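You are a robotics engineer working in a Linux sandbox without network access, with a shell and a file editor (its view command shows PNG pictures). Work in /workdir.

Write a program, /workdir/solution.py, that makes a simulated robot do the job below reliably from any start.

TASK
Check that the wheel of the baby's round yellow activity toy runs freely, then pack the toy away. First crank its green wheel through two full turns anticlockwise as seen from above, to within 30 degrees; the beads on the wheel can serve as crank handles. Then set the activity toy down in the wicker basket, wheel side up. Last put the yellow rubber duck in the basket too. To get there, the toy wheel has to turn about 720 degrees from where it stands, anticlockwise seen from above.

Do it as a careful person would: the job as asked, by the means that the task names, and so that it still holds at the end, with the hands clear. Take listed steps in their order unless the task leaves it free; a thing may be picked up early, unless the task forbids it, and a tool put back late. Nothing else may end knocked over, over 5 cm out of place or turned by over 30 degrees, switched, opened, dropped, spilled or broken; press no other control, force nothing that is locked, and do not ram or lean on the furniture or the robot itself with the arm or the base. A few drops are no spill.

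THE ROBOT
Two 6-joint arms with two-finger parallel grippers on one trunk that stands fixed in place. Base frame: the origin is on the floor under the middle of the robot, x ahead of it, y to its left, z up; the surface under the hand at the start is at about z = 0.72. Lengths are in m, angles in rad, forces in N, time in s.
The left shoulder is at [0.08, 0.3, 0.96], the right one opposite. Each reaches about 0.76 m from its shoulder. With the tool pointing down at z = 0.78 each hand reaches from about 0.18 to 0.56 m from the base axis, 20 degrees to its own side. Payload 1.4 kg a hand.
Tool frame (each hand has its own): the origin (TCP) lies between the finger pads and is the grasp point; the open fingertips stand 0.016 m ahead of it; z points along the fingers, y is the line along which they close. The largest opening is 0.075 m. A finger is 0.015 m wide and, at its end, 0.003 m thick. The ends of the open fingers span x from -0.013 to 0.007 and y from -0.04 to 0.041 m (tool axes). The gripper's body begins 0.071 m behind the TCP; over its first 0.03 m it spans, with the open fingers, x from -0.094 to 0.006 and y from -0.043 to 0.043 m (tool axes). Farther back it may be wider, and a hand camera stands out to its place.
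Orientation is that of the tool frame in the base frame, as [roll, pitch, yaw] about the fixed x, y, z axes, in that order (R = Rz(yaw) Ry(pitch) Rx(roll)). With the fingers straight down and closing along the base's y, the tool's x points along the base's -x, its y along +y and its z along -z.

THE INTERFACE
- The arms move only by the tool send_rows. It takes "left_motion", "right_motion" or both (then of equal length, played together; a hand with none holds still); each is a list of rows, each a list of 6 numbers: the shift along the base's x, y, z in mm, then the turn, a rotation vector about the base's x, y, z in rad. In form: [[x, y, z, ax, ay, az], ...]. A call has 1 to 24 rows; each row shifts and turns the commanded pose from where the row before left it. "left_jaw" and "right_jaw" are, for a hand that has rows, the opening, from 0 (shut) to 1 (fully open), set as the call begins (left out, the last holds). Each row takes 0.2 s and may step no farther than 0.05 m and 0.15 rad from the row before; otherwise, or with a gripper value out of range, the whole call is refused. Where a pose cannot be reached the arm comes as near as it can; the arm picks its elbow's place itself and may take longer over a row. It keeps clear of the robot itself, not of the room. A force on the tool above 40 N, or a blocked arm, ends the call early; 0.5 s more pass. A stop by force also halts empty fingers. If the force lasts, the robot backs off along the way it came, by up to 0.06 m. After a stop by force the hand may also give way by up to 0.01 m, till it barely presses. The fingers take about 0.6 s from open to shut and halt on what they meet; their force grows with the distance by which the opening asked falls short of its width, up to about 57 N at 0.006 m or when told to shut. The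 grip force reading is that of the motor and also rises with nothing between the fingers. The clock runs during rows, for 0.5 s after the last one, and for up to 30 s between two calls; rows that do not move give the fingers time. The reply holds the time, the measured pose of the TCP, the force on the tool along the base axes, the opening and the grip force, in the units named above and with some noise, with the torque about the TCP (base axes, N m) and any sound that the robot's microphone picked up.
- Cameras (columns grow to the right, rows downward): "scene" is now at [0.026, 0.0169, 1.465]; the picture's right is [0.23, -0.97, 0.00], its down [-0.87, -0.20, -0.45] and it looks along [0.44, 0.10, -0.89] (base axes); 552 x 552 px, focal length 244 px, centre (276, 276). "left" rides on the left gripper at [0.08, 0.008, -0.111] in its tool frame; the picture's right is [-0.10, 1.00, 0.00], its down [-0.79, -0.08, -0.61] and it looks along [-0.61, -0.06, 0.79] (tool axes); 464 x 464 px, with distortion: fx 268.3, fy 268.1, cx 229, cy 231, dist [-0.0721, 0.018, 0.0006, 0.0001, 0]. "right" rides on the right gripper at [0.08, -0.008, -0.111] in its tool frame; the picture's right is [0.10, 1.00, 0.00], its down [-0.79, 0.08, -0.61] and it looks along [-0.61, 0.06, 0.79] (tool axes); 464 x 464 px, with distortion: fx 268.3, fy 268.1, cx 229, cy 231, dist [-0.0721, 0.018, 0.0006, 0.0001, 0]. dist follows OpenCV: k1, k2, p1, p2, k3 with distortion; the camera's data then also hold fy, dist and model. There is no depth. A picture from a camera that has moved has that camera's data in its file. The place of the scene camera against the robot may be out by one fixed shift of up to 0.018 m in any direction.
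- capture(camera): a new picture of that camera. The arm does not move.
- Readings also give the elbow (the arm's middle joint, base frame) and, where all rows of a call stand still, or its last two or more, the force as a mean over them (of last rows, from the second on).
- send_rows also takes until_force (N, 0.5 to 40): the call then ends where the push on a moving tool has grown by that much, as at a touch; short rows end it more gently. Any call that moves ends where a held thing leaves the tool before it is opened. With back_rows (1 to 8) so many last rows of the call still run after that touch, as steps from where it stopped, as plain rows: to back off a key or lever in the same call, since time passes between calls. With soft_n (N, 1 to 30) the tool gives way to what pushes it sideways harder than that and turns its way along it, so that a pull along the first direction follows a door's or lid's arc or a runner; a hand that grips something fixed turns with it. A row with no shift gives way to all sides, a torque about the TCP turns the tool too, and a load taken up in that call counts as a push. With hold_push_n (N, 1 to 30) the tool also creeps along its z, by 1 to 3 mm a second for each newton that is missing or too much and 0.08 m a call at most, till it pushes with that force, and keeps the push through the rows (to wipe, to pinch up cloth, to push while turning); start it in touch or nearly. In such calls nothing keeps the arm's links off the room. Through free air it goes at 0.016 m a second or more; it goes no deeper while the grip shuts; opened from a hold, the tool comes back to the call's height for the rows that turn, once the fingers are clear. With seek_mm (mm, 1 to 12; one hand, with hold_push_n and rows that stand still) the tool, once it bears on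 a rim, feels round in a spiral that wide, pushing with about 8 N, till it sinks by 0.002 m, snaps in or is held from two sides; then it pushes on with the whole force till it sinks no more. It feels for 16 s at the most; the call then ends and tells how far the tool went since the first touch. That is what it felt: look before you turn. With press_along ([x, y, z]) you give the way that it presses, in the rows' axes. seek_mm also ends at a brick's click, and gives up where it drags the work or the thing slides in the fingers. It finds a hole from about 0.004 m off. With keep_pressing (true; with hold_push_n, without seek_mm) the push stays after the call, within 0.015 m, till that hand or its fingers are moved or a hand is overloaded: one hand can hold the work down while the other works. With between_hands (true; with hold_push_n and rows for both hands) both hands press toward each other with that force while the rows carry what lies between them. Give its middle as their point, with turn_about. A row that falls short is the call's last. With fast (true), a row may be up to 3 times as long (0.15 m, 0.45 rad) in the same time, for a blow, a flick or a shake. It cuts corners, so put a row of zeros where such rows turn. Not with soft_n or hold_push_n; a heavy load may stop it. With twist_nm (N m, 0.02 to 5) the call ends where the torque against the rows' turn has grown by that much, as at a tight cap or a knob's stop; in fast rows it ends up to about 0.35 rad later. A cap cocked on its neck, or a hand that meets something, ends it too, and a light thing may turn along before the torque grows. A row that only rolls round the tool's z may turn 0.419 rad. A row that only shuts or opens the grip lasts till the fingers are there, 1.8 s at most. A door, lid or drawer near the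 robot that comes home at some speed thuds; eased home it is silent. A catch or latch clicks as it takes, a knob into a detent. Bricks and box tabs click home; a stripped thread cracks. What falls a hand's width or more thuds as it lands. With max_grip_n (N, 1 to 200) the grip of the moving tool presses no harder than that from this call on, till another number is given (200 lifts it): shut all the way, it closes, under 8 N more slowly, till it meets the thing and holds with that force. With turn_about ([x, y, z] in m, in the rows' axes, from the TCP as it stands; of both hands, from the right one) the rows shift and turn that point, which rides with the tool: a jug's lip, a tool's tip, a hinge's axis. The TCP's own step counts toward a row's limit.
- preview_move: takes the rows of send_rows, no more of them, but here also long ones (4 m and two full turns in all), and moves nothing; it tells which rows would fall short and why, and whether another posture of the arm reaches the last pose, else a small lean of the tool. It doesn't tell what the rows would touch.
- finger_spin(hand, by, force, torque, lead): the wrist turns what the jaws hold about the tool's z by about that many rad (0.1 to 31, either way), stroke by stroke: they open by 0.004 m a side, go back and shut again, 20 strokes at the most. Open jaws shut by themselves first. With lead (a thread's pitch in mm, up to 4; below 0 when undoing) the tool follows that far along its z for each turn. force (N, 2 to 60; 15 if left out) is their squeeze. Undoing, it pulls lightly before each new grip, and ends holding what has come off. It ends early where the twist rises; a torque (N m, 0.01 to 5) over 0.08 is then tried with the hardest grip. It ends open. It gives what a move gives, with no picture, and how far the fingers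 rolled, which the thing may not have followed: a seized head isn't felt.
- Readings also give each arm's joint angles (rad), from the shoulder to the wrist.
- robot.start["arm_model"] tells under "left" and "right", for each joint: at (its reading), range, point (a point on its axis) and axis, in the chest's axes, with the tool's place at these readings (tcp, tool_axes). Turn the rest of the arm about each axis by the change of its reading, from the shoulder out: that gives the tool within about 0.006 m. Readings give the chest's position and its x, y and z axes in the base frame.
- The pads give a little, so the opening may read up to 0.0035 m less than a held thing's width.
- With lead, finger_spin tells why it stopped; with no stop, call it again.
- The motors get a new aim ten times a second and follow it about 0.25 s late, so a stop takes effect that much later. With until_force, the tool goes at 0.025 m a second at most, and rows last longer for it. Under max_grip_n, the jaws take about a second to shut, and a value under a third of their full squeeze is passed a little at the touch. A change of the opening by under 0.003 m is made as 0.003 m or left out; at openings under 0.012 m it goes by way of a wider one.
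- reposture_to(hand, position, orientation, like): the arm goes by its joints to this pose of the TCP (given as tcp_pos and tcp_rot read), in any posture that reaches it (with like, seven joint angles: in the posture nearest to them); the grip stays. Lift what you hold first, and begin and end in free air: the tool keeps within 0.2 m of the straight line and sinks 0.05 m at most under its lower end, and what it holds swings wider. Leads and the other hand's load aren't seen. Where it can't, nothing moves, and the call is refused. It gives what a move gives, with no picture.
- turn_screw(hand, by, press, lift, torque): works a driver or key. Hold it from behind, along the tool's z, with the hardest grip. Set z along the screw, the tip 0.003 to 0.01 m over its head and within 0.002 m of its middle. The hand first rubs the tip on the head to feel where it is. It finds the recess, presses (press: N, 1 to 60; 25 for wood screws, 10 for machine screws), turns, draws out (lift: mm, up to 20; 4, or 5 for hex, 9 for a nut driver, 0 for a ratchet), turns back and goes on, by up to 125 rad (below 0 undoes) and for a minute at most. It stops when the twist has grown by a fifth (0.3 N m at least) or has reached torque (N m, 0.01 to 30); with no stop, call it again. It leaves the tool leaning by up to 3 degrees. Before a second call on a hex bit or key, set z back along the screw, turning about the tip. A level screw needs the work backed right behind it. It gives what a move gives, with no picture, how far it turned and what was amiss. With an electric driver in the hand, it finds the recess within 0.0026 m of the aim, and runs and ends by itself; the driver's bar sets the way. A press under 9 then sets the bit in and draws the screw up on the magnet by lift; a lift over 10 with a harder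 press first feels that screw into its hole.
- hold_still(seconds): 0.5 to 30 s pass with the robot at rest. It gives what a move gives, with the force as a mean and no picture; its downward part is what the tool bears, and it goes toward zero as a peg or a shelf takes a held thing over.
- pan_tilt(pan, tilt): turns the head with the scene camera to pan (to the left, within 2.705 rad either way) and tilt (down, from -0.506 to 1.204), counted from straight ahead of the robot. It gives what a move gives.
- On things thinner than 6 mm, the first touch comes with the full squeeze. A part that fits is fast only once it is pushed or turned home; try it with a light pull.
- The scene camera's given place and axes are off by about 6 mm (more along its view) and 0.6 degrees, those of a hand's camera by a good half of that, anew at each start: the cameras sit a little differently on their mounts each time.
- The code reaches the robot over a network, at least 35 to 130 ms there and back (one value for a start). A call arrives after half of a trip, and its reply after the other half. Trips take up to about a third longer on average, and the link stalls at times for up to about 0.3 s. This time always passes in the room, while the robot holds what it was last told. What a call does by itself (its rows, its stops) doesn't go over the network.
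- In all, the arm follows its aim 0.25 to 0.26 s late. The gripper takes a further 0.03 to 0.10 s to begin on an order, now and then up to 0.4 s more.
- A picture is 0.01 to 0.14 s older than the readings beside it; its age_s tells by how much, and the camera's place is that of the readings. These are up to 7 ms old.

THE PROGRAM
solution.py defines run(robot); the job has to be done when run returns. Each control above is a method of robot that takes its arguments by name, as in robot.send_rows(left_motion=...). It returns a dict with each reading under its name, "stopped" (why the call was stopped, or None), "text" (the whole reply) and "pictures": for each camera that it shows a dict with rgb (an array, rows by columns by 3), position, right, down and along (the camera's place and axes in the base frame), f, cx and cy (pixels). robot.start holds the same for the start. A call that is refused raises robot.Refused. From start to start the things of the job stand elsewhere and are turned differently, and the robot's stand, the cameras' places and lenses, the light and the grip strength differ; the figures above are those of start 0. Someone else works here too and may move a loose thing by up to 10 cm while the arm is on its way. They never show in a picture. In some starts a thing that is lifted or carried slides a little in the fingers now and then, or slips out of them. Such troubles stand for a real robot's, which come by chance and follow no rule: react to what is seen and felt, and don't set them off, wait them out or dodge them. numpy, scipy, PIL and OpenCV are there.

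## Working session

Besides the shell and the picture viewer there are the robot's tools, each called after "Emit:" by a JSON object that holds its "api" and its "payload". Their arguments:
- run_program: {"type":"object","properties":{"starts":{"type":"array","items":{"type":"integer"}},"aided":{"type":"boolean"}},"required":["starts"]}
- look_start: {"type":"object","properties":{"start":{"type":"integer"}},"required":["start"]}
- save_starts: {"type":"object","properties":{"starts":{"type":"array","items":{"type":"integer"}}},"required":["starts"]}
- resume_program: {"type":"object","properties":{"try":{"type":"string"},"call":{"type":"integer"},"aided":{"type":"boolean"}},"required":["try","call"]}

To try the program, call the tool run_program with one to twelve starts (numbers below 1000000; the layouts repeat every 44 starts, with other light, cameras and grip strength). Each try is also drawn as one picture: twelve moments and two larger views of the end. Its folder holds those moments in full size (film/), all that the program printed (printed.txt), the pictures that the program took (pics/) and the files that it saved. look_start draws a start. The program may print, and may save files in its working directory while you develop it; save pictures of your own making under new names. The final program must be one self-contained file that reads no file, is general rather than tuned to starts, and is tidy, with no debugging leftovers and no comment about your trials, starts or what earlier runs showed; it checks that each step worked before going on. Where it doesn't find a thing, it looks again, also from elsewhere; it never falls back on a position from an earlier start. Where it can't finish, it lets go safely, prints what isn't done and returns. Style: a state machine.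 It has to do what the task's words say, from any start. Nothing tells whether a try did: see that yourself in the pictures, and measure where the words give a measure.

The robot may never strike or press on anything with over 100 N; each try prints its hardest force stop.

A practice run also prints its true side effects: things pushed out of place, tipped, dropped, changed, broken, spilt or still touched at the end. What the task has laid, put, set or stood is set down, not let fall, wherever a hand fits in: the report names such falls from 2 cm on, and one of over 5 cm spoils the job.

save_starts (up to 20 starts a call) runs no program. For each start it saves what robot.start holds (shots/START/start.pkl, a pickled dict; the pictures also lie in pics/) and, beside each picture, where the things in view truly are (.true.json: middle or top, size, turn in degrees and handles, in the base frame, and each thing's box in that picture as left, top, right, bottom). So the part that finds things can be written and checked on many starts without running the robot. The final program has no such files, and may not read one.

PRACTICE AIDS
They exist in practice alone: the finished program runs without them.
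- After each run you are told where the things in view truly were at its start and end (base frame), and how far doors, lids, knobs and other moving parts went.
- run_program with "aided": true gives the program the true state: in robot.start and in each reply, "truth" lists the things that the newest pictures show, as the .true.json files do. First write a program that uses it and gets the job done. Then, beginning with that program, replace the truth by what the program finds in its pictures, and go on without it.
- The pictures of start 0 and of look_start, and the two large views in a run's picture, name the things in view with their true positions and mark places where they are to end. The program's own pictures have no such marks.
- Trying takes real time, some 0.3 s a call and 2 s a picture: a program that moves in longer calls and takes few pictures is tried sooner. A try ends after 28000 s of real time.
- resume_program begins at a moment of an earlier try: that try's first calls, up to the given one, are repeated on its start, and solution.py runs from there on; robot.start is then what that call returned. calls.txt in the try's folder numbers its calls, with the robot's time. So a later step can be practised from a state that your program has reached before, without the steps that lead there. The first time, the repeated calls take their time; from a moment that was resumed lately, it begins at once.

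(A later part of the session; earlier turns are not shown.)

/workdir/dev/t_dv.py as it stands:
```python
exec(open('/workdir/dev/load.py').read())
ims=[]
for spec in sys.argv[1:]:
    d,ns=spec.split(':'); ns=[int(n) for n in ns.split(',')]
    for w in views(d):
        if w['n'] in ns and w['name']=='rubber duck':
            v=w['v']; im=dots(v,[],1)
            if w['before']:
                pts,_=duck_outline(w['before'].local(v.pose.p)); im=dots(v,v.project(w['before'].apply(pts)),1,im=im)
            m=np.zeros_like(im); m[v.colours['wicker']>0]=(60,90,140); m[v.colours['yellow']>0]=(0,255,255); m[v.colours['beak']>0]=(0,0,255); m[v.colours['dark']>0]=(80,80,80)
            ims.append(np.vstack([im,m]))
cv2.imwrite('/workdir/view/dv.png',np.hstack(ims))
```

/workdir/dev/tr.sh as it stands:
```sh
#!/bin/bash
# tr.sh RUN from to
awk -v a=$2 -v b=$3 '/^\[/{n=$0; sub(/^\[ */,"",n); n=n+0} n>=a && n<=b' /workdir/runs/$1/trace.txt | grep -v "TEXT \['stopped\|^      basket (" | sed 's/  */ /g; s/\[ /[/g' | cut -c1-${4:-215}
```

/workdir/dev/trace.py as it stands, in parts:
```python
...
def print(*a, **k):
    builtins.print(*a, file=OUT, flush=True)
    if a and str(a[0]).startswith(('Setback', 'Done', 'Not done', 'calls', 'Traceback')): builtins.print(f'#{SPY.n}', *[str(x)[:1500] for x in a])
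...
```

```bash
cd /workdir; cat src/60_arm.py src/70_plan.py
```

```text
# ---------------------------------------------------------------- an arm

class Arm:
    """One arm with its hand and camera.

    The hand truly points some degrees away from where the motors read it; `skew` holds that turn, in axes that
    swing with the arm. `tool` and all goals are true poses, `read` and `aim` are in the motors' terms.
    """

    def __init__(self, robot, name):
        self.robot, self.name, self.reply = robot, name, robot.start
        self.base = (np.array(robot.start["chest position"]) + robot.start["arm_model"][name]["point"][0]) * [1, 1, 0]
        self.aim, self.skew = self.read, np.zeros(3)
        self.tool_in_camera = View(robot.start["pictures"][name]).given.inverse() * self.read
        self.mount_shifts, self.margin = [], 0.0
        self.load, self.in_hand = None, None
        self.view(robot.start["pictures"][name])

    @property
    def read(self):
        axes = Rotation.from_euler("xyz", self.reply[self.name + "_tcp_rot"]).as_matrix()
        return Pose(self.reply[self.name + "_tcp_pos"], axes)

    @property
    def gap(self):
        return self.reply[self.name + "_finger_gap"]

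    @property
    def tool(self):
        return self.skewed(self.read, 1)

    @property
    def trail(self):
        """How far the hand stays above its aim."""
        return self.read.p[2] - self.aim.p[2]

    def bearing(self, points):
        return np.arctan2(points[..., 1] - self.base[1], points[..., 0] - self.base[0])

    def skewed(self, pose, sign):
        pivot = pose.apply(ROLL_AXIS)
        return pose.turned(sign * yawed(self.bearing(pivot)) @ self.skew, pivot)

    def view(self, picture):
        if len(self.mount_shifts) < 3 and self.load is None and self.gap > 0.066:
            shift = camera_shift(View(picture), self.tool_in_camera, self.gap)
            self.mount_shifts += [] if shift is None else [shift]
        view = View(picture, np.median(self.mount_shifts or [np.zeros(3)], 0))
        view.pose = self.tool * (view.given * self.tool_in_camera).inverse() * view.pose
        return view

    def look(self):
        return self.view(self.robot.capture(camera=self.name)["pictures"][self.name])

    def level_by(self, seen):
        """Learn the skew from a thing that is known to stand level; returns the thing's corrected pose."""
        pivot, correction = self.read.apply(ROLL_AXIS), righting(seen.R[:, 2])
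        skew = self.skew + correction @ yawed(self.bearing(pivot))
        if np.linalg.norm(skew) > 0.14:
            return seen
        self.skew = skew
        return seen.turned(correction, pivot)

    def slack(self, positions, axes):
        """How far the joints stay from their limits at these tool poses (rad, or tenths of a metre of reach)."""
        pivots = positions + axes @ ROLL_AXIS - self.base
        axes = turn(-self.skew) @ yawed(-np.arctan2(pivots[..., 1], pivots[..., 0])) @ axes
        wrists = np.stack([np.hypot(pivots[..., 0], pivots[..., 1]), 0 * pivots[..., 0], pivots[..., 2]], -1)
        wrists = wrists + axes @ (WRIST - ROLL_AXIS)
        axes = yawed(-np.arctan2(wrists[..., 1], wrists[..., 0])) @ axes
        x, z = axes[..., 0], axes[..., 2]
        side, pitch = np.arcsin(np.clip(z[..., 1], -1, 1)), np.arctan2(z[..., 0], z[..., 2]) % (2 * np.pi)
        roll = np.arctan2(x[..., 1] / np.cos(side), x[..., 0] * np.cos(pitch) - x[..., 2] * np.sin(pitch))
        out = np.hypot(wrists[..., 0], wrists[..., 1]) - SHOULDER[0] - WRIST_LINK * np.sin(pitch)
        rise = wrists[..., 2] - SHOULDER[1] - WRIST_LINK * np.cos(pitch)
        span = np.hypot(out, rise)
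        bend = np.arccos(np.clip((span ** 2 - UPPER_ARM ** 2 - FOREARM ** 2) / (2 * UPPER_ARM * FOREARM), -1, 1))
        shoulder = np.arctan2(out, rise) - np.arctan2(FOREARM * np.sin(bend), UPPER_ARM + FOREARM * np.cos(bend))
        elbow = bend + FOREARM_BEND
        return np.min([10 * (UPPER_ARM + FOREARM - span), 2.06 - abs(roll), 1.2 - abs(side), 3.05 - elbow,
                       2 * (1.536 - abs(pitch - shoulder - elbow)), 2.05 - shoulder, shoulder + 1.0,
                       1.9 - abs(self.bearing(positions))], 0) - self.margin

    def stance(self, pose):
        """A pose as bearing, reach, height, two leans and a roll; straight lines in these terms suit the arm."""
        bearing = self.bearing(pose.p)
        axes = yawed(-bearing) @ pose.R @ FINGERS_DOWN
        lean = -righting(axes[:, 2])
        roll = Pose(pose.p, turn(-lean) @ axes).yaw
        return np.array([bearing, np.hypot(*(pose.p - self.base)[:2]), pose.p[2], lean[0], lean[1], roll])

    def unfold(self, stances):
        """The positions and axes of stances."""
        bearing, reach, height, lean_x, lean_y, roll = np.moveaxis(np.asarray(stances, float), -1, 0)
        positions = self.base + np.stack([reach * np.cos(bearing), reach * np.sin(bearing), height], -1)
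        return positions, yawed(bearing) @ turn(np.stack([lean_x, lean_y, 0 * roll], -1)) @ yawed(roll) @ FINGERS_DOWN

    @staticmethod
    def along(corners, step, swing):
        """Stances from the first corner through the others, at most a step and a swing apart."""
        stances = []
        for first, last in zip(corners, corners[1:]):
            change = last - first
            length = np.linalg.norm(change[:3] * [max(first[1], last[1]), 1, 1])
            angle = np.linalg.norm([change[3], change[4], change[0] + change[5]]) + 0.5 * abs(change[0])
            stances += list(np.linspace(first, last, int(np.ceil(max(length / step, angle / swing))) + 1)[1:])
        return np.array(stances or corners[-1:])

    def aims(self, stances):
        return [self.skewed(Pose(*pose), -1) for pose in zip(*self.unfold(stances))]

    def motion(self, aims):
        """The rows that lead the commanded pose through these aims, under their argument's name."""
        return {self.name + "_motion": [np.r_[1000 * (last.p - first.p), rotvec(last.R @ first.R.T)].tolist()
                                        for first, last in zip([self.aim] + aims, aims)]}

    def can_follow(self, stances):
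        """Ask the robot whether it reaches these stances in turn."""
        aims = self.aims(stances[::-1][::len(stances) // 24 + 1][::-1])
        return "fall short" not in self.robot.preview_move(**self.motion(aims))["text"]

    def send(self, aims, **options):
        """Step the commanded pose through these aims."""
        steps = []
        for first, last in zip([self.aim] + aims, aims):
            distance, angle = first.apart(last)
            count = int(max(distance / 0.045, angle / 0.14)) + 1
            steps += [first.toward(last, (k + 1) / count) for k in range(count)]
        for start in range(0, len(steps), 24):
            batch = steps[start:start + 24]
            self.reply = self.robot.send_rows(**self.motion(batch), **options)
            self.aim = self.read if self.reply["stopped"] else batch[-1]
            self.check_load()
            if self.reply["stopped"]:
                raise Setback(f"the {self.name} arm {self.reply['stopped']}")
            if "out of reach" in self.reply["text"]:
                self.margin = min(self.margin + 0.04, 0.12)
                self.take_aim()
                raise Setback(f"the {self.name} arm fell short")

    def check_load(self):
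        """Carry the load's believed pose along, and notice if the fingers have closed on nothing."""
        thing = self.load
        if thing and self.holds(thing):
            thing.pose = self.tool * self.in_hand
        elif thing:
            self.load = None
            thing.lose()
            raise Setback(f"the {thing.name} slipped out of the {self.name} hand")

    def take_aim(self):
        """Command the present pose outright, since a move that was cut short leaves the commanded pose unknown."""
        self.aim = self.read
        self.reply = self.robot.reposture_to(
            hand=self.name, position=self.reply[self.name + "_tcp_pos"],
            orientation=self.reply[self.name + "_tcp_rot"], like=self.reply[self.name + "_joint angles"])

    def holds(self, thing):
        return thing.widths[0] < self.gap < thing.widths[1]

    def follow(self, stances):
        self.send(self.aims(stances))
        distance, angle = self.read.apart(self.aim)
        if distance > 0.035 or angle > 0.15:
            self.relax()
            raise Setback(f"the {self.name} arm did not get where it was sent")

    def glide(self, goal, step, swing=0.06):
        """Go straight to a pose nearby."""
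        self.follow(self.along([self.stance(self.tool), self.stance(goal)], step, swing))

    def nudge(self, shift, swing=np.zeros(3), step=0.012):
        """Move the commanded pose in a straight line."""
        count = int(np.linalg.norm(shift) / step) + 1
        goal = self.aim.turned(swing, self.aim.p).shifted(shift)
        self.send([self.aim.toward(goal, (k + 1) / count) for k in range(count)])

    def settle(self, goal, tolerance):
        """Go to a pose nearby, correcting for the give and the friction of the joints."""
        for attempt in range(7):
            shift, swing = goal.p - self.tool.p, rotvec(goal.R @ self.tool.R.T)
            if np.linalg.norm(shift * [0.6, 0.6, 1]) < tolerance and np.linalg.norm(swing) < 0.008 + 6 * tolerance:
                return
            if attempt and np.linalg.norm(self.aim.p + shift - self.read.p) > 0.025:
                return
            self.nudge(shift, swing)

    def relax(self):
        """Stop pushing on whatever the hand touches."""
        self.send([self.read])

    def set_jaws(self, opening, squeeze=200):
        self.send([self.aim], max_grip_n=squeeze, **{self.name + "_jaw": min(opening / FULL_OPENING, 1.0)})


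# ---------------------------------------------------------------- planning

@dataclass
class Plan:
    """A grip on a thing, and what it is for: a stroke of the wheel, or a move to the basket or to a spot on the table."""
    cost: float
    arm: Arm
    thing: Thing
    yaw: float
    tilt: float
    stroke: float = 0.0
    stopovers: tuple = None

    def grip(self):
        return self.thing.grip(self.yaw, self.tilt).shifted(CRANK_RISE * UP * bool(self.stroke))


def shortfall(value, least, ample, scale):
    """A cost that grows as a value sinks below ample, and is infinite below the least."""
    return np.where(value < least, np.inf, (np.maximum(ample - value, 0) / scale) ** 2)


def pose_costs(room, arm, thing, positions, axes):
    """What it costs to have the hand at these poses round the thing, and just behind them; infinite if it cannot be."""
    positions, axes = np.broadcast_arrays(positions[..., None], axes)
    ends = [positions[..., 0] - back * axes[..., 2] for back in (0, HOVER)]
    slack = np.minimum(*(arm.slack(end, axes) for end in ends))
    costs = shortfall(slack, 0.05, 0.3, 0.15) + (np.arccos(np.clip(-axes[..., 2, 2], -1, 1)) / 0.35) ** 2
    near = np.isfinite(costs)
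    clearance = np.minimum(*(room.clearance(end[near], axes[near], hand_balls(thing.opening), thing) for end in ends))
    costs[near] += shortfall(clearance, 0.004, 0.025, 0.01)
    return costs


def entry_costs(room, arm, thing, positions, axes):
    """What it costs to close in on the thing for these grips: the camera must see it, and what has failed is shunned."""
    cameras = positions + axes @ (HAND_CAMERA - HOVER * UP)
    shares = np.linspace(0.1, 0.9, 9)
    sight_lines = cameras[..., None, :] + shares[:, None] * (thing.pinch() - cameras)[..., None, :]
    costs = shortfall((room.basket_distance(sight_lines) - 0.03 * shares).min(-1), -1, 0, 0.007)
    for failed_arm, failed in thing.failed_grips:
        if failed_arm is arm and np.linalg.norm(failed.p - thing.pinch()) < 0.04:
            costs += 4 * np.exp(-((axes - failed.R) ** 2).sum((-1, -2)) / 0.4)
    return costs + thing.awkwardness(axes) + 0.5 * (np.linalg.norm(arm.tool.p - thing.pinch()) > 0.15)


def pick_costs(room, arm, thing):
    """By tilt and yaw: the cost of gripping the thing where it is."""
    grips = thing.grips(*np.meshgrid(GRIP_YAWS, GRIP_TILTS))
    change = np.arccos(np.clip(((grips[1] * arm.tool.R).sum((-1, -2)) - 1) / 2, -1, 1))
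    away = np.linalg.norm(arm.tool.p - thing.pinch()) > 0.15
    return pose_costs(room, arm, thing, *grips) + entry_costs(room, arm, thing, *grips) + (0.5 if away else 0.4 * change)


def spot_costs(room, arm, thing, spots):
    """By spot, tilt and yaw: the cost of holding the thing at each of these pinch points."""
    offsets, axes = thing.level_grips(*np.meshgrid(GRIP_YAWS, GRIP_TILTS))
    return pose_costs(room, arm, thing, spots[:, None, None] + offsets, axes)


def fit_costs(room, thing, spots):
    """By spot and by the turn of the hand on the way: the cost of the thing's lying there."""
    axes = yawed(thing.follows_hand * GRIP_YAWS) @ thing.level_axes()
    clearance = room.clearance(spots[:, None] - axes @ thing.pinch_point, axes, thing.balls, thing, table=False)
    return shortfall(clearance, 0.0, 0.03, 0.012) + thing.turn_cost * GRIP_YAWS ** 2


def plan_move(room, arm, thing, spots, extra):
    """The cheapest grip with which this arm can take the thing to one of the spots, each with its extra cost."""
    pick = pick_costs(room, arm, thing)
    if np.isinf(pick).all() or not len(spots):
        return Plan(np.inf, arm, thing, 0.0, 0.0)
    hold, fit = spot_costs(room, arm, thing, spots), fit_costs(room, thing, spots) + np.reshape(extra, (-1, 1))
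    half = len(GRIP_YAWS) // 2
    total = pick + np.min([(np.roll(hold, half - k, 2) + fit[:, k, None, None]).min(0) for k in range(2 * half)], 0)
    tilt, yaw = np.unravel_index(total.argmin(), total.shape)
    return Plan(total.min(), arm, thing, GRIP_YAWS[yaw], GRIP_TILTS[tilt])


def plan_stopover(room, arms, thing):
    """A move to a spot on the table from which an arm can easily take the thing on to the basket."""
    spots, extra = room.table_spots(thing)
    slots = room.basket_spots(thing)
    fit = fit_costs(room, thing, slots).min(1)
    onward = np.full(len(spots), np.inf)
    for arm in arms:
        into_basket = (spot_costs(room, arm, thing, slots).min(2) + fit[:, None]).min(0)
        if np.isfinite(into_basket).any():
            onward = np.minimum(onward, (spot_costs(room, arm, thing, spots).min(2) + into_basket).min(1))
    useful = np.isfinite(onward) & (np.linalg.norm((spots - thing.pinch())[:, :2], axis=1) > 0.03)
    stopovers = spots[useful], (extra + onward)[useful]
    plan = min((plan_move(room, arm, thing, *stopovers) for arm in arms), key=lambda plan: plan.cost)
    plan.cost, plan.stopovers = plan.cost + 3 + 5 * thing.stopovers_made, stopovers
    return plan


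def plan_packing(room, arms, thing):
    """The next move of a thing toward the basket: straight in, or by way of a stopover if that is easier."""
    plans = [plan_move(room, arm, thing, room.basket_spots(thing), 0.0) for arm in arms]
    return min(plans + [plan_stopover(room, arms, thing)], key=lambda plan: plan.cost)


def plan_stroke(room, arms, angle):
    """The grip for the next stroke of the wheel, with so much still to turn; None if no arm is well placed."""
    best, spacing, way = None, GRIP_YAWS[1] - GRIP_YAWS[0], 1 if angle > 0 else -1
    for arm in arms:
        grips = room.toy.grips(*np.meshgrid(GRIP_YAWS, GRIP_TILTS[:4]))
        worst = hold = pose_costs(room, arm, room.toy, *grips)
        start = entry_costs(room, arm, room.toy, *grips)
        for steps in range(1, int(np.ceil(min(abs(angle), 3.14) / spacing)) + 1):
            worst = np.maximum(worst, np.roll(hold, -way * steps, 1))
            stroke = min(steps * spacing, abs(angle))
            costs = worst + start + 3 * min(abs(angle), np.pi) / stroke
            if stroke >= min(abs(angle), 1.5) and costs.min() < (best.cost if best else np.inf):
                tilt, yaw = np.unravel_index(costs.argmin(), costs.shape)
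                best = Plan(costs.min(), arm, room.toy, GRIP_YAWS[yaw], GRIP_TILTS[tilt], way * stroke)
    return best


def plan_place(room, arm, spots, extra):
    """The tool pose at which the arm's load rests on the best of the spots; None if it can reach none."""
    thing = arm.load
    fit = fit_costs(room, thing, spots) + np.reshape(extra, (-1, 1))
    fit += 3 * np.linalg.norm((spots - thing.pinch())[:, :2], axis=1, keepdims=True)
    grip = arm.in_hand.inverse()
    for thing_axes in (thing.level_axes(), thing.pose.R):
        turned = yawed(GRIP_YAWS) @ thing_axes
        positions, axes = spots[:, None] + turned @ (grip.p - thing.pinch_point), turned @ grip.R
        total = fit + pose_costs(room, arm, thing, positions, axes)
        if np.isfinite(total).any():
            spot, yaw = np.unravel_index(total.argmin(), total.shape)
            return Pose(positions[spot, yaw], axes[yaw])
    return None


def stance_clearance(room, arm, stances):
    """The clearance of the hand and its load in these stances."""
    balls = hand_balls(arm.gap)
    if arm.load:
        balls = np.r_[balls, np.c_[arm.in_hand.apply(arm.load.balls[:, :3]), arm.load.balls[:, 3]]]
    return room.clearance(*arm.unfold(stances), balls, arm.load)


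def raised(room, arm, stance, height, may_draw_in=True):
    """The stance lifted to a height; where the arm is too short for that, the hand leans outward or draws in."""
    stance = np.r_[stance[:2], max(height, stance[2]), stance[3:]]
    leans, draws = np.meshgrid(np.arange(0, 0.9, 0.05), np.arange(0, 0.21 if may_draw_in else 0.01, 0.02))
    options = stance - np.multiply.outer(leans, np.eye(6)[4]) - np.multiply.outer(draws, np.eye(6)[1])
    costs = leans / 0.15 + draws / 0.05 + 200 * np.maximum(0.1 - arm.slack(*arm.unfold(options)), 0)
    costs += 300 * np.maximum(0.02 - stance_clearance(room, arm, options), 0)
    return options[np.unravel_index(costs.argmin(), costs.shape)]


def route_fault(room, arm, stances):
    """How much clearance or slack a way lacks, beyond what its ends lack already."""
    positions, axes = arm.unfold(stances)
    clearance, slack = stance_clearance(room, arm, stances), arm.slack(positions, axes)
    needed = np.full(len(stances), 0.025)
    for end in (0, -1):
        beside = np.linalg.norm((positions - positions[end])[:, :2], axis=1)
        needed = np.minimum(needed, clearance[end] - 0.003 + 0.4 * beside)
    return max((needed - clearance).max(), (min(slack[0], slack[-1], 0.04) - 0.02 - slack.min()) / 10, 0)


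def plan_route(room, arm, goal):
    """Stances along the lowest safe way to a pose: straight, or up, across and down; a folded arm first moves out."""
    here, last = arm.stance(arm.tool), arm.stance(goal)
    makeshifts = []
    for first in (here, here + [0, 0.04, 0.015, 0, 0, 0]):
        middle = (first + last) / 2
        vias = [[], [raised(room, arm, middle, 0)]]
        heights = np.arange(max(first[2], last[2]), 1.05, 0.025)
        for via in chain(vias, ([raised(room, arm, stance, z) for stance in (first, middle, last)] for z in heights)):
            corners = [here, first, *via, last]
            fault = route_fault(room, arm, np.r_[[here], arm.along(corners, 0.015, 0.1)])
            route = arm.along(corners, *((0.02, 0.07) if arm.load else (0.035, 0.12)))
            if fault > 0:
                makeshifts.append((fault, route))
            elif arm.can_follow(route):
                return route
    for fault, route in sorted(makeshifts, key=lambda makeshift: makeshift[0]):
        if fault < 0.015 and arm.can_follow(route):
            return route
    raise Setback(f"the {arm.name} arm has no clear way")
```

```bash
cd /workdir; cat src/80_job.py; cat dev/trace.py
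```

```text
# ---------------------------------------------------------------- the job

class Job:
    """The state machine. Each state is a method that returns the next state, or None when there is nothing left."""

    def __init__(self, robot):
        self.robot, self.room = robot, Room()
        self.toy, self.duck = self.room.toy, self.room.duck
        self.arms = [Arm(robot, "left"), Arm(robot, "right")]
        self.scene_shift = None
        self.dial, self.turned = 0.0, None
        self.plan, self.tried = None, None
        self.setbacks = 0

    def run(self):
        state = self.survey
        for _ in range(MAX_STEPS):
            try:
                state = state()
            except (Setback, self.robot.Refused) as trouble:
                print("Setback:", trouble)
                self.setbacks += 1
                if state in (self.approach, self.grip, self.crank):
                    self.plan.thing.failed_grips.append((self.plan.arm, self.tried))
                state = self.recover if self.setbacks <= MAX_SETBACKS else self.give_up
            if state is None:
                return
        self.give_up()

    # ------------------------------------------------------------ states

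    def survey(self):
        """With both arms out of the way, see from the head where everything is."""
        for arm in self.arms:
            self.park(arm)
        view = self.scene()
        if not self.note_basket(see_basket(view)):
            return self.find_basket
        if self.scene_shift is None:
            return self.calibrate
        self.note_from_afar(view)
        self.room.map_clutter(view)
        return self.decide

    def find_basket(self):
        pan, tilt = self.robot.start["head pan, tilt"]
        for more_pan, more_tilt in ((0, -0.25), (0.6, 0), (-0.6, 0), (1.2, 0), (-1.2, 0)):
            self.robot.pan_tilt(pan=pan + more_pan, tilt=tilt + more_tilt)
            if self.note_basket(see_basket(self.scene())):
                return self.survey
        raise Setback("the basket is nowhere to be seen")

    def calibrate(self):
        """Look at the basket with a hand and with the head, to learn how far each is off."""
        arm = self.nearest_arm(self.room.basket.p)
        self.travel(arm, self.lookout(arm, self.room.basket.p, 0.1))
        by_head = see_basket(self.scene())
        by_hand = by_head and see_basket_near(arm.look(), by_head.pose)
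        self.scene_shift = np.zeros(3)
        if by_hand:
            self.room.move_basket(arm.level_by(by_hand.pose))
            self.scene_shift = self.room.basket.p - by_head.pose.p
        return self.survey

    def decide(self):
        """Choose the next thing to do, in the order of the task."""
        room, toy, duck = self.room, self.toy, self.duck
        room.note_footprints()
        if toy.pose is None or (room.packed(toy) and not toy.seen_near):
            return self.search
        if abs(self.left_to_turn()) > np.radians(16 if room.packed(toy) else 9):
            self.plan = plan_stroke(room, self.arms, self.left_to_turn()) or plan_stopover(room, self.arms, toy)
        elif not self.toy_packed():
            self.plan = plan_packing(room, self.arms, toy)
        elif duck.pose is None:
            return self.search
        elif not room.packed(duck):
            self.plan = plan_packing(room, self.arms, duck if room.has_room_for(duck) else toy)
        else:
            return self.verify
        if np.isfinite(self.plan.cost):
            return self.approach
        if not self.plan.thing.seen_near:
            return self.search
        raise Setback(f"no arm can get at the {self.plan.thing.name}")

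    def search(self):
        """Look for a thing with the hand cameras: where it seemed to be, in the basket, then all over the table."""
        thing = self.duck if self.toy.seen_near else self.toy
        places = ([thing.pose.p] if thing.pose else thing.missed_at[-1:]) + [self.room.basket.p]
        stops = [(self.nearest_arm(place), place) for place in places]
        for arm in sorted(self.arms, key=lambda arm: arm is not stops[-1][0]):
            bearings = np.sign(arm.base[1]) * np.array([-1.1, -0.6, 0.0, 0.6, 1.2])
            stops += [(arm, arm.base + yawed(bearing) @ [0.37, 0, 0]) for bearing in bearings]
        for arm, place in stops:
            self.travel(arm, self.lookout(arm, place, 0.1))
            if self.sight(arm, thing, arm.look()):
                return self.decide
        thing.lose()
        self.setbacks += MAX_SETBACKS // 4
        raise Setback(f"the {thing.name} is nowhere to be seen")

    def approach(self):
        """Stop short of the grip and make sure that the thing is still where it was."""
        arm, thing = self.plan.arm, self.plan.thing
        self.tried = self.plan.grip()
        self.travel(arm, self.tried.backed(HOVER))
        arm.take_aim()
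        arm.set_jaws(thing.opening)
        skew = arm.skew
        if self.track(arm, thing) > 0.01 or np.linalg.norm(arm.skew - skew) > 0.03:
            return self.decide
        return self.grip

    def grip(self):
        """Bring the fingers round the thing under the eye of the hand camera, and close them."""
        arm, thing, plan = self.plan.arm, self.plan.thing, self.plan
        for back in (0.025, 0.006, 0, 0, 0, 0):
            arm.settle(plan.grip().backed(back), 0.0007 + 0.06 * back)
            if self.track(arm, thing) > 0.008:
                self.withdraw(arm)
                return self.decide
            if thing.lies_between(arm.tool, plan.grip()):
                break
        else:
            if arm.tool.apart(plan.grip())[0] > 0.004:
                raise Setback(f"the fingers did not get round the {thing.name}")
        if thing is self.toy and self.turned is None:
            self.turned = 0.0
        arm.set_jaws(0.0, thing.squeeze)
        if not arm.holds(thing):
            raise Setback(f"the fingers missed the {thing.name}")
        return self.crank if plan.stroke else self.lift

    def crank(self):
        """Turn the wheel through one stroke, let go, and read how far it went."""
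        arm, stroke = self.plan.arm, self.plan.stroke
        start, axle, centre = arm.tool.shifted(-CRANK_PRESS * UP), self.toy.pose.R[:, 2], self.toy.pinch()
        before = self.turned
        angles = np.linspace(0, stroke, int(abs(stroke) / 0.1) + 2)
        self.dial, self.turned = self.dial + 0.7 * stroke, self.turned + 0.7 * stroke
        arm.send([arm.skewed(start.turned(angle * axle, centre), -1) for angle in angles])
        self.let_go(arm, self.toy)
        self.track(arm, self.toy)
        if abs(self.turned - before - stroke) > np.pi / 2:
            raise Setback("the wheel did not follow the hand")
        return self.survey if abs(self.left_to_turn()) < np.radians(9) else self.decide

    def lift(self):
        """Raise the thing off its support and see that it has come along."""
        arm, thing = self.plan.arm, self.plan.thing
        arm.load, arm.in_hand = thing, arm.tool.inverse() * thing.pose
        arm.nudge(0.045 * UP, step=0.008)
        self.sight_load(arm)
        return self.carry_to_table if self.plan.stopovers else self.carry_to_basket

    def carry_to_table(self):
        arm = self.plan.arm
        goal = self.place_for(arm, *self.plan.stopovers)
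        self.travel(arm, goal.shifted(0.035 * UP))
        self.sight_load(arm)
        arm.load.stopovers_made += 1
        self.lower(arm, self.place_for(arm, *self.plan.stopovers))
        return self.release

    def carry_to_basket(self):
        """Hold the thing over its place in the basket, check both once more, and lower it."""
        arm, room = self.plan.arm, self.room
        for _ in range(5):
            goal = self.place_for(arm, room.basket_spots(arm.load), 0.0)
            above = raised(room, arm, arm.stance(goal), goal.p[2] + BASKET_HEIGHT + 0.025, may_draw_in=False)
            self.travel(arm, Pose(*arm.unfold(above)))
            self.sight_load(arm)
            if not self.note_basket(see_basket(self.scene())):
                raise Setback("the basket is not in view")
            revised = self.place_for(arm, room.basket_spots(arm.load), 0.0)
            if np.linalg.norm((revised.p - goal.p)[:2]) < 0.02 and goal.apart(revised)[1] < 0.2:
                self.lower(arm, revised)
                return self.release
        raise Setback("the basket's place is unclear")

    def release(self):
        arm, thing = self.plan.arm, self.plan.arm.load
        self.let_go(arm, thing)
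        thing.seen_near = self.sight(arm, thing, arm.look())
        return self.survey

    def verify(self):
        """Look into the basket: the toy lies level with its wheel at the goal, and the duck is there too."""
        arm, unseen = self.nearest_arm(self.room.basket.p), [self.toy, self.duck]
        for target, short in ((self.room.basket.p, 0.08), (self.toy.pose.p, 0.03), (self.duck.pose.p, 0.03)):
            if unseen:
                self.travel(arm, self.lookout(arm, target, short))
                view = arm.look()
                unseen = [thing for thing in unseen if not self.sight(arm, thing, view)]
        for thing in unseen:
            thing.lose()
        return self.survey if self.undone() else self.finish

    def finish(self):
        for arm in self.arms:
            self.park(arm)
        print(f"Done: the wheel turned {np.degrees(self.turned):.0f} degrees; the toy and the duck are in the basket.")

    def recover(self):
        """Put down what is still held, get the hands clear and look again."""
        for arm in self.arms:
            if arm.load:
                self.put_back(arm)
            if arm.gap < 0.06:
                arm.relax()
                arm.set_jaws(0.068)
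            if arm.tool.p[2] < TABLE_Z + 0.1:
                self.withdraw(arm)
        return self.survey

    def give_up(self):
        for step in (self.recover, lambda: [self.park(arm) for arm in self.arms]):
            try:
                step()
            except (Setback, self.robot.Refused) as trouble:
                print("Setback:", trouble)
        print("Not done:", "; ".join(self.undone()) or "the last look into the basket")

    # ------------------------------------------------------------ how things stand

    def left_to_turn(self):
        return WHEEL_GOAL - (self.turned or 0.0)

    def toy_packed(self):
        return self.room.packed(self.toy) and self.toy.pose.lean < 0.17

    def undone(self):
        faults = (("turning the wheel twice round", abs(self.left_to_turn()) > np.radians(16)),
                  ("setting the toy down in the basket", not self.toy_packed()),
                  ("putting the duck in the basket", not self.room.packed(self.duck)))
        return [step for step, faulty in faults if faulty]

    # ------------------------------------------------------------ looking

    def scene(self):
        view = View(self.robot.capture(camera="scene")["pictures"]["scene"])
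        if self.scene_shift is not None:
            view.pose = view.pose.shifted(self.scene_shift)
        return view

    def note_basket(self, seen):
        """Take in the head's sighting of the basket, unless it only confirms what is known better."""
        if seen is None or seen.quality < 0.3:
            return False
        known = self.room.basket
        if (known is None or np.linalg.norm((seen.pose.p - known.p)[:2]) > 0.006
                or abs(wrap(2 * (seen.pose.yaw - known.yaw))) > 0.06):
            self.room.move_basket(seen.pose)
        return True

    def note_from_afar(self, view):
        """Take in the head's sightings of the toy and the duck, where they are news."""
        for thing in (self.toy, self.duck):
            if self.room.packed(thing):
                continue
            if thing is self.toy:
                seen = spot_toy(view, TABLE_Z)
            else:
                seen = spot_duck(view, toy_cover(view, self.toy.pose))
            known = thing.missed_at + ([thing.pose.p] if thing.pose else [])
            if seen and all(np.linalg.norm((seen.pose.p - place)[:2]) > 0.025 for place in known):
                thing.pose, thing.seen_near = seen.pose, False

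    def sight(self, arm, thing, view):
        """Update a thing from a hand camera's picture; False if it does not show there."""
        held = thing is arm.load
        floor = thing.pinch()[2] - thing.pinch_height() if held else TABLE_Z + BASKET_FLOOR * self.room.packed(thing)
        if thing is self.toy:
            seen = see_toy(view, floor, thing.pose and (thing.pose, self.dial))
        else:
            seen = see_duck(view, floor, toy_cover(view, self.toy.pose), thing.pose)
        if seen is None:
            return False
        thing.pose, thing.seen_near = seen.pose, True
        if thing is self.toy:
            if self.turned is not None:
                self.turned += wrap(seen.dial - self.dial)
            self.dial = seen.dial
            if not held and seen.quality > 0.55:
                thing.pose = arm.level_by(seen.pose)
        else:
            if seen.pose.lean < 0.2:
                thing.pose = seen.pose.turned(righting(seen.pose.R[:, 2]), thing.pinch())
            thing.top_side = thing.pose.R[2]
        return True

    def track(self, arm, thing):
        """Look at a thing near the hand; returns how far it is from where it was believed to be."""
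        before = arm.tool.local(thing.pinch())
        if not self.sight(arm, thing, arm.look()) and not self.sight(arm, thing, arm.look()):
            thing.missed_at.append(thing.pose.p)
            thing.lose()
            raise Setback(f"the {thing.name} is not in view")
        return np.linalg.norm(arm.tool.local(thing.pinch()) - before)

    def sight_load(self, arm):
        """See how the toy hangs in the fingers now, since it swivels on its wheel; the duck sits as it was gripped."""
        if arm.load is self.toy and self.sight(arm, self.toy, arm.look()):
            arm.in_hand = arm.tool.inverse() * self.toy.pose

    # ------------------------------------------------------------ moving

    def nearest_arm(self, place):
        return min(self.arms, key=lambda arm: np.linalg.norm(arm.base - place))

    def lookout(self, arm, target, short):
        """A high pose whose camera looks down on a target from a little short of it."""
        reach = np.clip(np.hypot(*(target - arm.base)[:2]) - short, 0.22, 0.42)
        return Pose(*arm.unfold(raised(self.room, arm, np.array([arm.bearing(target), reach, 0, 0, 0, 0]), 0.98)))

    def park(self, arm):
        rest = Pose(*arm.unfold([1.2 * np.sign(arm.base[1]), 0.27, 0.99, 0, 0, 0]))
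        if arm.tool.apart(rest)[0] > 0.04:
            arm.follow(plan_route(self.room, arm, rest))

    def travel(self, arm, goal):
        for other in self.arms:
            if other is not arm:
                self.park(other)
        arm.follow(plan_route(self.room, arm, goal))

    def place_for(self, arm, spots, extra):
        goal = plan_place(self.room, arm, spots, extra)
        if goal is None:
            raise Setback(f"there is no room for the {arm.load.name} within reach")
        return goal

    def lower(self, arm, goal):
        """Lower the load until its support takes it over, which shows in the hand's ceasing to follow its aim."""
        near, start = goal.shifted(0.018 * UP), arm.stance(arm.tool)
        stances = arm.along([start, arm.stance(near)], 0.012, 0.06)
        for stretch in np.array_split(stances, (len(stances) + 1) // 2):
            arm.follow(stretch)
            if arm.trail > 0.016:
                arm.nudge(0.05 * UP)
                raise Setback(f"the {arm.load.name} caught on something")
        arm.nudge(np.r_[(near.p - arm.tool.p)[:2], -0.003], rotvec(near.R @ arm.tool.R.T))
        free_trail = max(arm.trail, 0.003)
        for _ in range(16):
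            arm.nudge(-0.004 * UP)
            if arm.trail > free_trail + 0.007:
                return
        raise Setback(f"nothing took the weight of the {arm.load.name}")

    def put_back(self, arm):
        """Set the load down on the table, near where it was taken from."""
        spots, extra = self.room.table_spots(arm.load)
        goal = self.place_for(arm, spots, extra + 20 * np.linalg.norm(spots - self.tried.p, axis=1))
        self.travel(arm, goal.shifted(0.035 * UP))
        self.lower(arm, goal)
        self.let_go(arm, arm.load)

    def let_go(self, arm, thing):
        arm.relax()
        arm.load = None
        arm.set_jaws(max(min(thing.opening, arm.gap + 0.02), 0.06))
        self.withdraw(arm)

    def withdraw(self, arm):
        arm.glide(arm.tool.backed(HOVER), 0.015)


def run(robot):
    Job(robot).run()


# ---- development trace
import pickle, time, traceback, builtins
OUT = open('trace.txt', 'w')
def print(*a, **k):
    builtins.print(*a, file=OUT, flush=True)
    if a and str(a[0]).startswith(('Setback', 'Done', 'Not done', 'calls', 'Traceback')): builtins.print(f'#{SPY.n}', *[str(x)[:1500] for x in a])
np.set_printoptions(precision=3, suppress=True, linewidth=200, legacy='1.25')
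class Spy:
    def __init__(s, robot):
        s.r = robot; s.start = robot.start; s.Refused = robot.Refused; s.n = 0; s.t = 0; s.truth = {}; s.log = []; s.note(robot.start)
    def note(s, r):
        for t in r.get('truth', []) or []:
            if 'top' not in t: s.truth[t['name']] = t
        s.t = r.get('time_s', s.t)
    def __getattr__(s, name):
        def f(**k):
            r = getattr(s.r, name)(**k); s.n += 1; s.note(r)
            s.log.append((name, k, {a: b for a, b in r.items() if a != 'text'}))
            if name == 'preview_move' and 'short' in r['text']: print('   preview', r['text'][:20], r['text'][r['text'].find('('):][:120])
            if r.get('stopped'): print('   STOP', r['stopped'])
            if name == 'send_rows':
                extra = [l for l in r['text'].split('\n') if not any(l.startswith(p) for p in ('time_s', 'left_', 'right_', 'chest', 'head pan', 'left joints', 'right joints', 'truth'))]
                if extra: print('   TEXT', extra)
            return r
        return f
SPY = None; VIEWS = []
def mm(v): return (np.asarray(v) * 1000).round(1)
def _state(name):
    f = getattr(Job, name)
    def g(self):
        print(f'[{SPY.n:3d} {SPY.t:6.1f}] {name}')
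        r = f(self)
        if name == 'decide' and r == self.approach:
            p = self.plan; print(f'      plan {p.arm.name} {p.thing.name} cost {p.cost:.1f} yaw {np.degrees(wrap(p.yaw - p.arm.bearing(p.thing.pinch()))):.0f} tilt {np.degrees(p.tilt):.0f} stroke {np.degrees(p.stroke):.0f} stop {bool(p.stopovers)}')
        if name in ('survey', 'calibrate'):
            print('      basket', self.room.basket and (self.room.basket.p[:2], round(np.degrees(self.room.basket.yaw), 1)), 'toy', self.toy.pose and self.toy.pose.p, 'duck', self.duck.pose and self.duck.pose.p, 'shift', self.scene_shift, [np.degrees(a.skew) for a in self.arms])
        return r
    setattr(Job, name, g)
for _n in 'survey find_basket calibrate decide search approach grip crank lift carry_to_table carry_to_basket release verify finish recover give_up'.split(): _state(_n)
_sight = Job.sight
def sight(self, arm, thing, view):
    before = thing.pose
    ok = _sight(self, arm, thing, view)
    VIEWS.append((SPY.n, thing.name, view.pose.p, view.pose.R, before and (before.p, before.R), thing is arm.load, self.toy.pose and (self.toy.pose.p, self.toy.pose.R)))
    T = SPY.truth.get('baby activity toy' if thing is self.toy else 'rubber duck', {})
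    tr = (T.get('centre'), T.get('yaw'), T.get('tilt'), SPY.truth.get('toy wheel', {}).get('now') if thing is self.toy else '') if T else ''
    if not ok: print(f'      #{SPY.n} {thing.name} NOT SEEN', tr); return ok
    miss = ''
    if self.plan and self.plan.thing is thing and thing is not arm.load: miss = 'miss %s' % mm(arm.tool.p - self.plan.grip().p)
    print(f'      #{SPY.n} {thing.name[-4:]} q {LAST[0]:.2f} at', thing.pose.apply(thing.middle), f'yaw {np.degrees(thing.pose.yaw):.0f} lean {np.degrees(thing.pose.lean):.1f}', 'in tool', mm(arm.tool.local(thing.pinch())), miss,
          f'turned {np.degrees(self.turned or 0):.1f} skew {np.degrees(arm.skew)[:2].round(1)}' if thing is self.toy else '', f'gap {arm.gap}', tr)
    return ok
Job.sight = sight
LAST = [0]
def _q(f):
    def g(*a):
        r = f(*a); LAST[0] = r.quality if r else 0; return r
    return g
see_toy, see_duck = _q(see_toy), _q(see_duck)
_sbn = see_basket_near
def see_basket_near(view, rough):
    r = _sbn(view, rough); T = SPY.truth.get('wicker basket', {})
    VIEWS.append((SPY.n, 'basket', view.pose.p, view.pose.R, (rough.p, rough.R), False, None))
    print(f'      #{SPY.n} basket by hand', r and (r.pose.p, round(np.degrees(r.pose.yaw), 1), round(np.degrees(r.pose.lean), 1), round(r.quality, 2)), 'was', rough.p, T.get('centre'), T.get('yaw'))
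    return r
_nb = Job.note_basket
def nb(self, seen):
    print('      basket by head', seen and (seen.pose.p, round(np.degrees(seen.pose.yaw), 1), round(seen.quality, 2))); return _nb(self, seen)
Job.note_basket = nb
_lower = Job.lower
def lower(self, arm, goal):
    n = SPY.n; _lower(self, arm, goal)
    print('      lowered: miss', mm(arm.tool.p - goal.p), 'trail', mm(arm.read.p - arm.aim.p), 'z', mm([r[arm.name + '_tcp_pos'][2] - goal.p[2] for _, _, r in SPY.log[n:]]), 'Fz', [r[arm.name + '_ft_force'][2] for _, _, r in SPY.log[n:]])
Job.lower = lower
def run(robot):
    global SPY
    SPY = Spy(robot); VIEWS.clear(); t0 = time.process_time()
    try: Job(SPY).run()
    except Exception: print(traceback.format_exc())
    finally:
        print('calls', SPY.n, 'time', SPY.t, 'cpu %.0f' % (time.process_time() - t0))
        pickle.dump((robot.start, SPY.log, VIEWS), open('log.pkl', 'wb'))
```

```bash
cd /workdir; ls runs | tail -15; dev/tr.sh 013_start47 240 290 | cut -c1-260; python3 dev/t_dv.py 013_start47:271,272
```

```text
012_start52
012_start53
012_start54
012_start55
013_start47
013_start51
013_start53
013_start56
013_start57
013_start58
013_start59
013_start60
013_start61
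013_start62
013_start63
[240 273.8] decide
 plan right rubber duck cost 9.0 yaw -32 tilt 24 stroke 0 stop True
[240 273.8] approach
 #245 duck q 0.96 at [0.657 -0.299 0.759] yaw 119 lean 0.0 in tool [1. -2.4 74.1] miss [-21.4 14.4 66.4] gap 0.0681 ([0.656, -0.298, 0.758], 116.0, 0, '')
[245 279.4] grip
 #248 duck q 0.91 at [0.657 -0.299 0.758] yaw 119 lean 0.0 in tool [-2. -1.5 27.4] miss [-6.4 5.2 23.1] gap 0.0681 ([0.656, -0.298, 0.758], 116.0, 0, '')
 #250 duck q 0.84 at [0.658 -0.299 0.758] yaw 119 lean 0.0 in tool [-5.6 1.2 10.6] miss [-4.5 1.2 6.3] gap 0.0681 ([0.656, -0.298, 0.758], 116.0, 0, '')
 #258 duck q 0.91 at [0.659 -0.298 0.758] yaw 118 lean 0.0 in tool [0.4 0.5 8.5] miss [1.2 -1.2 6.8] gap 0.0681 ([0.656, -0.298, 0.758], 116.0, 0, '')
 #263 duck q 0.90 at [0.665 -0.294 0.758] yaw 119 lean 0.0 in tool [-18. 9.9 -5.4] miss [-13.4 -3.9 -12.8] gap 0.0681 ([0.661, -0.296, 0.758], 117.0, 0, '')
 #271 rubber duck NOT SEEN ([0.661, -0.297, 0.758], 119.0, 0, '')
 #272 rubber duck NOT SEEN ([0.661, -0.297, 0.758], 119.0, 0, '')
Setback: the rubber duck is not in view
[272 299.8] recover
[273 302.8] survey
 basket by head (array([0.445, 0.288, 0.721]), -2.7, 0.82)
[276 308.1] decide
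[276 308.1] search
 #279 duck q 0.97 at [0.666 -0.29 0.743] yaw 119 lean 0.0 in tool [-170.1 18.8 224.1] miss [-178.3 -22.2 212.9] gap 0.0681 ([0.661, -0.297, 0.758], 119.0, 0, '')
[279 312.5] decide
 plan right rubber duck cost 13.1 yaw 8 tilt 24 stroke 0 stop True
[279 312.5] approach
 #284 duck q 0.89 at [0.664 -0.295 0.759] yaw 121 lean 0.0 in tool [-5.5 0.6 57.7] miss [-23.4 -4. 49.3] gap 0.0681 ([0.661, -0.297, 0.758], 119.0, 0, '')
[284 319.4] decide
 plan right rubber duck cost 11.8 yaw 8 tilt 24 stroke 0 stop True
[284 319.4] approach
 #289 duck q 0.95 at [0.664 -0.296 0.758] yaw 121 lean 0.0 in tool [-12. -0.6 59.4] miss [-29.1 -4.2 48.9] gap 0.0681 ([0.661, -0.297, 0.758], 119.0, 0, '')
[289 324.6] grip
 #292 duck q 0.87 at [0.664 -0.295 0.758] yaw 121 lean 0.0 in tool [-2.4 0.8 27.5] miss [-8.4 -2.3 22.9] gap 0.0681 ([0.661, -0.297, 0.758], 119.0, 0, '')
 #294 duck q 0.93 at [0.665 -0.294 0.758] yaw 120 lean 0.0 in tool [-4.4 1.6 9.5] miss [-2.7 -2. 5.8] gap 0.0681 ([0.661, -0.297, 0.758], 119.0, 0, '')
 #302 duck q 0.89 at [0.667 -0.294 0.758] yaw 120 lean 0.0 in tool [-3.4 0.7 4.9] miss [-0.1 -0.7 2. ] gap 0.0681 ([0.661, -0.296, 0.758], 119.0, 0, '')
```

```bash
cd /workdir; cat > dev/t_log.py <<'E'
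import pickle, sys, numpy as np
np.set_printoptions(precision=4, suppress=True, linewidth=220)
run, a, b = sys.argv[1], int(sys.argv[2]), int(sys.argv[3])
start, log, views = pickle.load(open(f'runs/{run}/log.pkl', 'rb'))
for n in range(a, b + 1):
    name, k, r = log[n - 1]
    arms = [x for x in ('left', 'right') if x + '_motion' in k] or ([k['hand']] if 'hand' in k else [])
    s = f'{n} {name} '
    for x in arms:
        if x + '_motion' in k: s += f"{x} rows {len(k[x + '_motion'])} sum {np.sum(k[x + '_motion'], 0).round(3)} "
        if x + '_tcp_pos' in r: s += f"pos {np.array(r[x + '_tcp_pos'])} rot {r[x + '_tcp_rot']} F {r[x + '_ft_force']} gap {r[x+'_finger_gap']} q {r[x + '_joint angles']}"
    print(s, r.get('stopped') or '')
E
python3 dev/t_log.py 013_start47 245 273
```

```text
245 capture  
246 send_rows right rows 4 sum [ 12.578  -9.3   -43.606   0.      0.024   0.005] pos [ 0.6336 -0.275   0.8087] rot [3.1, 0.477, 2.595] F [-5.9, -0.6, 1.0] gap 0.0681 q [0.072, 1.133, 0.0, 0.789, 0.799, 1.805, 0.557] 
247 send_rows right rows 1 sum [ 3.626 -1.82  -4.759  0.002 -0.     0.005] pos [ 0.6402 -0.2772  0.8034] rot [3.093, 0.478, 2.597] F [-11.4, -1.0, -0.2] gap 0.0681 q [0.065, 1.173, 0.0, 0.733, 0.808, 1.794, 0.548] 
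248 capture  
249 send_rows right rows 2 sum [  4.282  -4.001 -17.615  -0.004   0.004   0.   ] pos [ 0.6431 -0.2814  0.7863] rot [3.098, 0.471, 2.599] F [-11.2, -0.7, 1.0] gap 0.0681 q [0.056, 1.223, 0.0, 0.698, 0.798, 1.792, 0.541] 
250 capture  
251 send_rows right rows 1 sum [ 4.485 -1.167 -6.317 -0.004 -0.004  0.   ] pos [ 0.65   -0.2834  0.7786] rot [3.096, 0.482, 2.603] F [11.5, 1.0, -0.4] gap 0.0681 q [0.054, 1.272, 0.0, 0.635, 0.801, 1.792, 0.532] 
252 send_rows right rows 1 sum [-2.385  0.831  1.384 -0.     0.006 -0.005] pos [ 0.6447 -0.2837  0.7752] rot [3.11, 0.464, 2.61] F [5.4, 1.6, -1.2] gap 0.0681 q [0.054, 1.271, 0.0, 0.648, 0.812, 1.794, 0.532] 
253 send_rows right rows 1 sum [ 2.865  1.128  4.754  0.001 -0.016 -0.006] pos [ 0.6476 -0.2828  0.7809] rot [3.099, 0.473, 2.601] F [-11.6, -0.5, -0.2] gap 0.0681 q [0.056, 1.267, 0.0, 0.634, 0.819, 1.794, 0.539] 
254 send_rows right rows 1 sum [-0.01   0.23  -0.921 -0.002 -0.003 -0.001] pos [ 0.6462 -0.2825  0.7743] rot [3.108, 0.473, 2.601] F [8.3, 1.2, -1.6] gap 0.0681 q [0.058, 1.272, 0.0, 0.649, 0.803, 1.801, 0.541] 
255 send_rows right rows 1 sum [ 1.39  -0.069  5.679  0.005 -0.007  0.002] pos [ 0.6495 -0.2838  0.7804] rot [3.096, 0.484, 2.594] F [14.3, 0.6, -1.4] gap 0.0681 q [0.054, 1.262, 0.0, 0.648, 0.798, 1.798, 0.541] 
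256 send_rows right rows 1 sum [-1.879  1.229 -0.402  0.001  0.008  0.004] pos [ 0.6463 -0.2828  0.7773] rot [3.103, 0.475, 2.601] F [-1.0, 0.0, -0.3] gap 0.0681 q [0.056, 1.26, 0.0, 0.661, 0.798, 1.798, 0.539] 
257 send_rows right rows 1 sum [ 1.296  0.231  2.681  0.002 -0.003  0.   ] pos [ 0.6499 -0.2822  0.7872] rot [3.095, 0.487, 2.595] F [-10.0, 0.0, 0.3] gap 0.0681 q [0.056, 1.253, 0.0, 0.639, 0.812, 1.799, 0.539] 
258 capture  
259 send_rows right rows 1 sum [-1.193  1.234 -6.782  0.002  0.011  0.002] pos [ 0.6499 -0.2812  0.7859] rot [3.093, 0.483, 2.597] F [0.5, 0.0, 0.7] gap 0.0681 q [0.058, 1.257, 0.0, 0.637, 0.813, 1.796, 0.541] 
260 send_rows right rows 1 sum [-1.204  0.235 -5.486 -0.002  0.008 -0.   ] pos [ 0.648  -0.2816  0.7788] rot [3.099, 0.473, 2.601] F [-10.5, -1.5, 0.4] gap 0.0681 q [0.058, 1.276, 0.0, 0.623, 0.82, 1.794, 0.541] 
261 send_rows right rows 1 sum [ 0.669  0.633  1.596 -0.002 -0.003 -0.001] pos [ 0.65   -0.2802  0.7804] rot [3.098, 0.48, 2.601] F [11.2, 0.9, -0.1] gap 0.0681 q [0.059, 1.279, 0.0, 0.613, 0.822, 1.796, 0.541] 
262 send_rows right rows 1 sum [-1.312 -0.763  0.007  0.001  0.003 -0.002] pos [ 0.6412 -0.2809  0.7675] rot [3.117, 0.45, 2.609] F [-10.0, -0.9, -0.7] gap 0.0681 q [0.058, 1.281, 0.0, 0.651, 0.813, 1.796, 0.541] 
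263 capture  
264 send_rows right rows 2 sum [13.447  3.921 12.808 -0.    -0.031 -0.001] pos [ 0.6644 -0.2778  0.7951] rot [3.072, 0.512, 2.588] F [-9.9, -1.6, 0.8] gap 0.0681 q [0.061, 1.351, 0.0, 0.421, 0.902, 1.796, 0.541] 
265 send_rows right rows 2 sum [ -9.582   0.836 -14.686  -0.002   0.043  -0.001] pos [ 0.649  -0.2777  0.772 ] rot [3.114, 0.451, 2.604] F [-7.1, -0.8, 1.7] gap 0.0681 q [0.063, 1.377, 0.0, 0.44, 0.93, 1.796, 0.548] 
266 send_rows right rows 1 sum [ 5.65   0.727  8.324 -0.001 -0.029  0.002] pos [ 0.6518 -0.2763  0.7747] rot [3.108, 0.461, 2.604] F [-4.9, -0.9, -1.0] gap 0.0681 q [0.066, 1.375, 0.0, 0.436, 0.923, 1.798, 0.548] 
267 send_rows right rows 1 sum [ 2.878 -0.668  5.638 -0.001 -0.017 -0.   ] pos [ 0.6544 -0.2766  0.7779] rot [3.1, 0.471, 2.6] F [11.6, 0.6, -3.0] gap 0.0681 q [0.065, 1.368, 0.0, 0.44, 0.913, 1.798, 0.548] 
268 send_rows right rows 1 sum [ 0.306 -0.368  2.454 -0.002 -0.005  0.   ] pos [ 0.6553 -0.2762  0.7798] rot [3.095, 0.478, 2.597] F [2.0, -0.2, -1.8] gap 0.0681 q [0.065, 1.347, 0.0, 0.478, 0.888, 1.798, 0.548] 
269 send_rows right rows 1 sum [-0.575 -0.766  0.567 -0.002  0.003  0.001] pos [ 0.6555 -0.2762  0.7827] rot [3.092, 0.482, 2.597] F [11.1, 0.0, -1.9] gap 0.0681 q [0.065, 1.34, 0.0, 0.482, 0.888, 1.798, 0.548] 
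270 send_rows right rows 1 sum [-0.764 -0.765 -2.329 -0.002  0.008 -0.001] pos [ 0.666  -0.276   0.8061] rot [3.059, 0.524, 2.58] F [-11.9, -1.5, 1.7] gap 0.0681 q [0.065, 1.319, 0.0, 0.445, 0.895, 1.798, 0.548] 
271 capture  
272 capture  
273 send_rows right rows 5 sum [-18.716  13.332  74.738   0.015  -0.04    0.001] pos [ 0.6384 -0.2659  0.8634] rot [3.067, 0.51, 2.587] F [15.1, 1.7, 1.1] gap 0.0681 q [0.086, 1.079, 0.0, 0.689, 0.909, 1.803, 0.565] 
```

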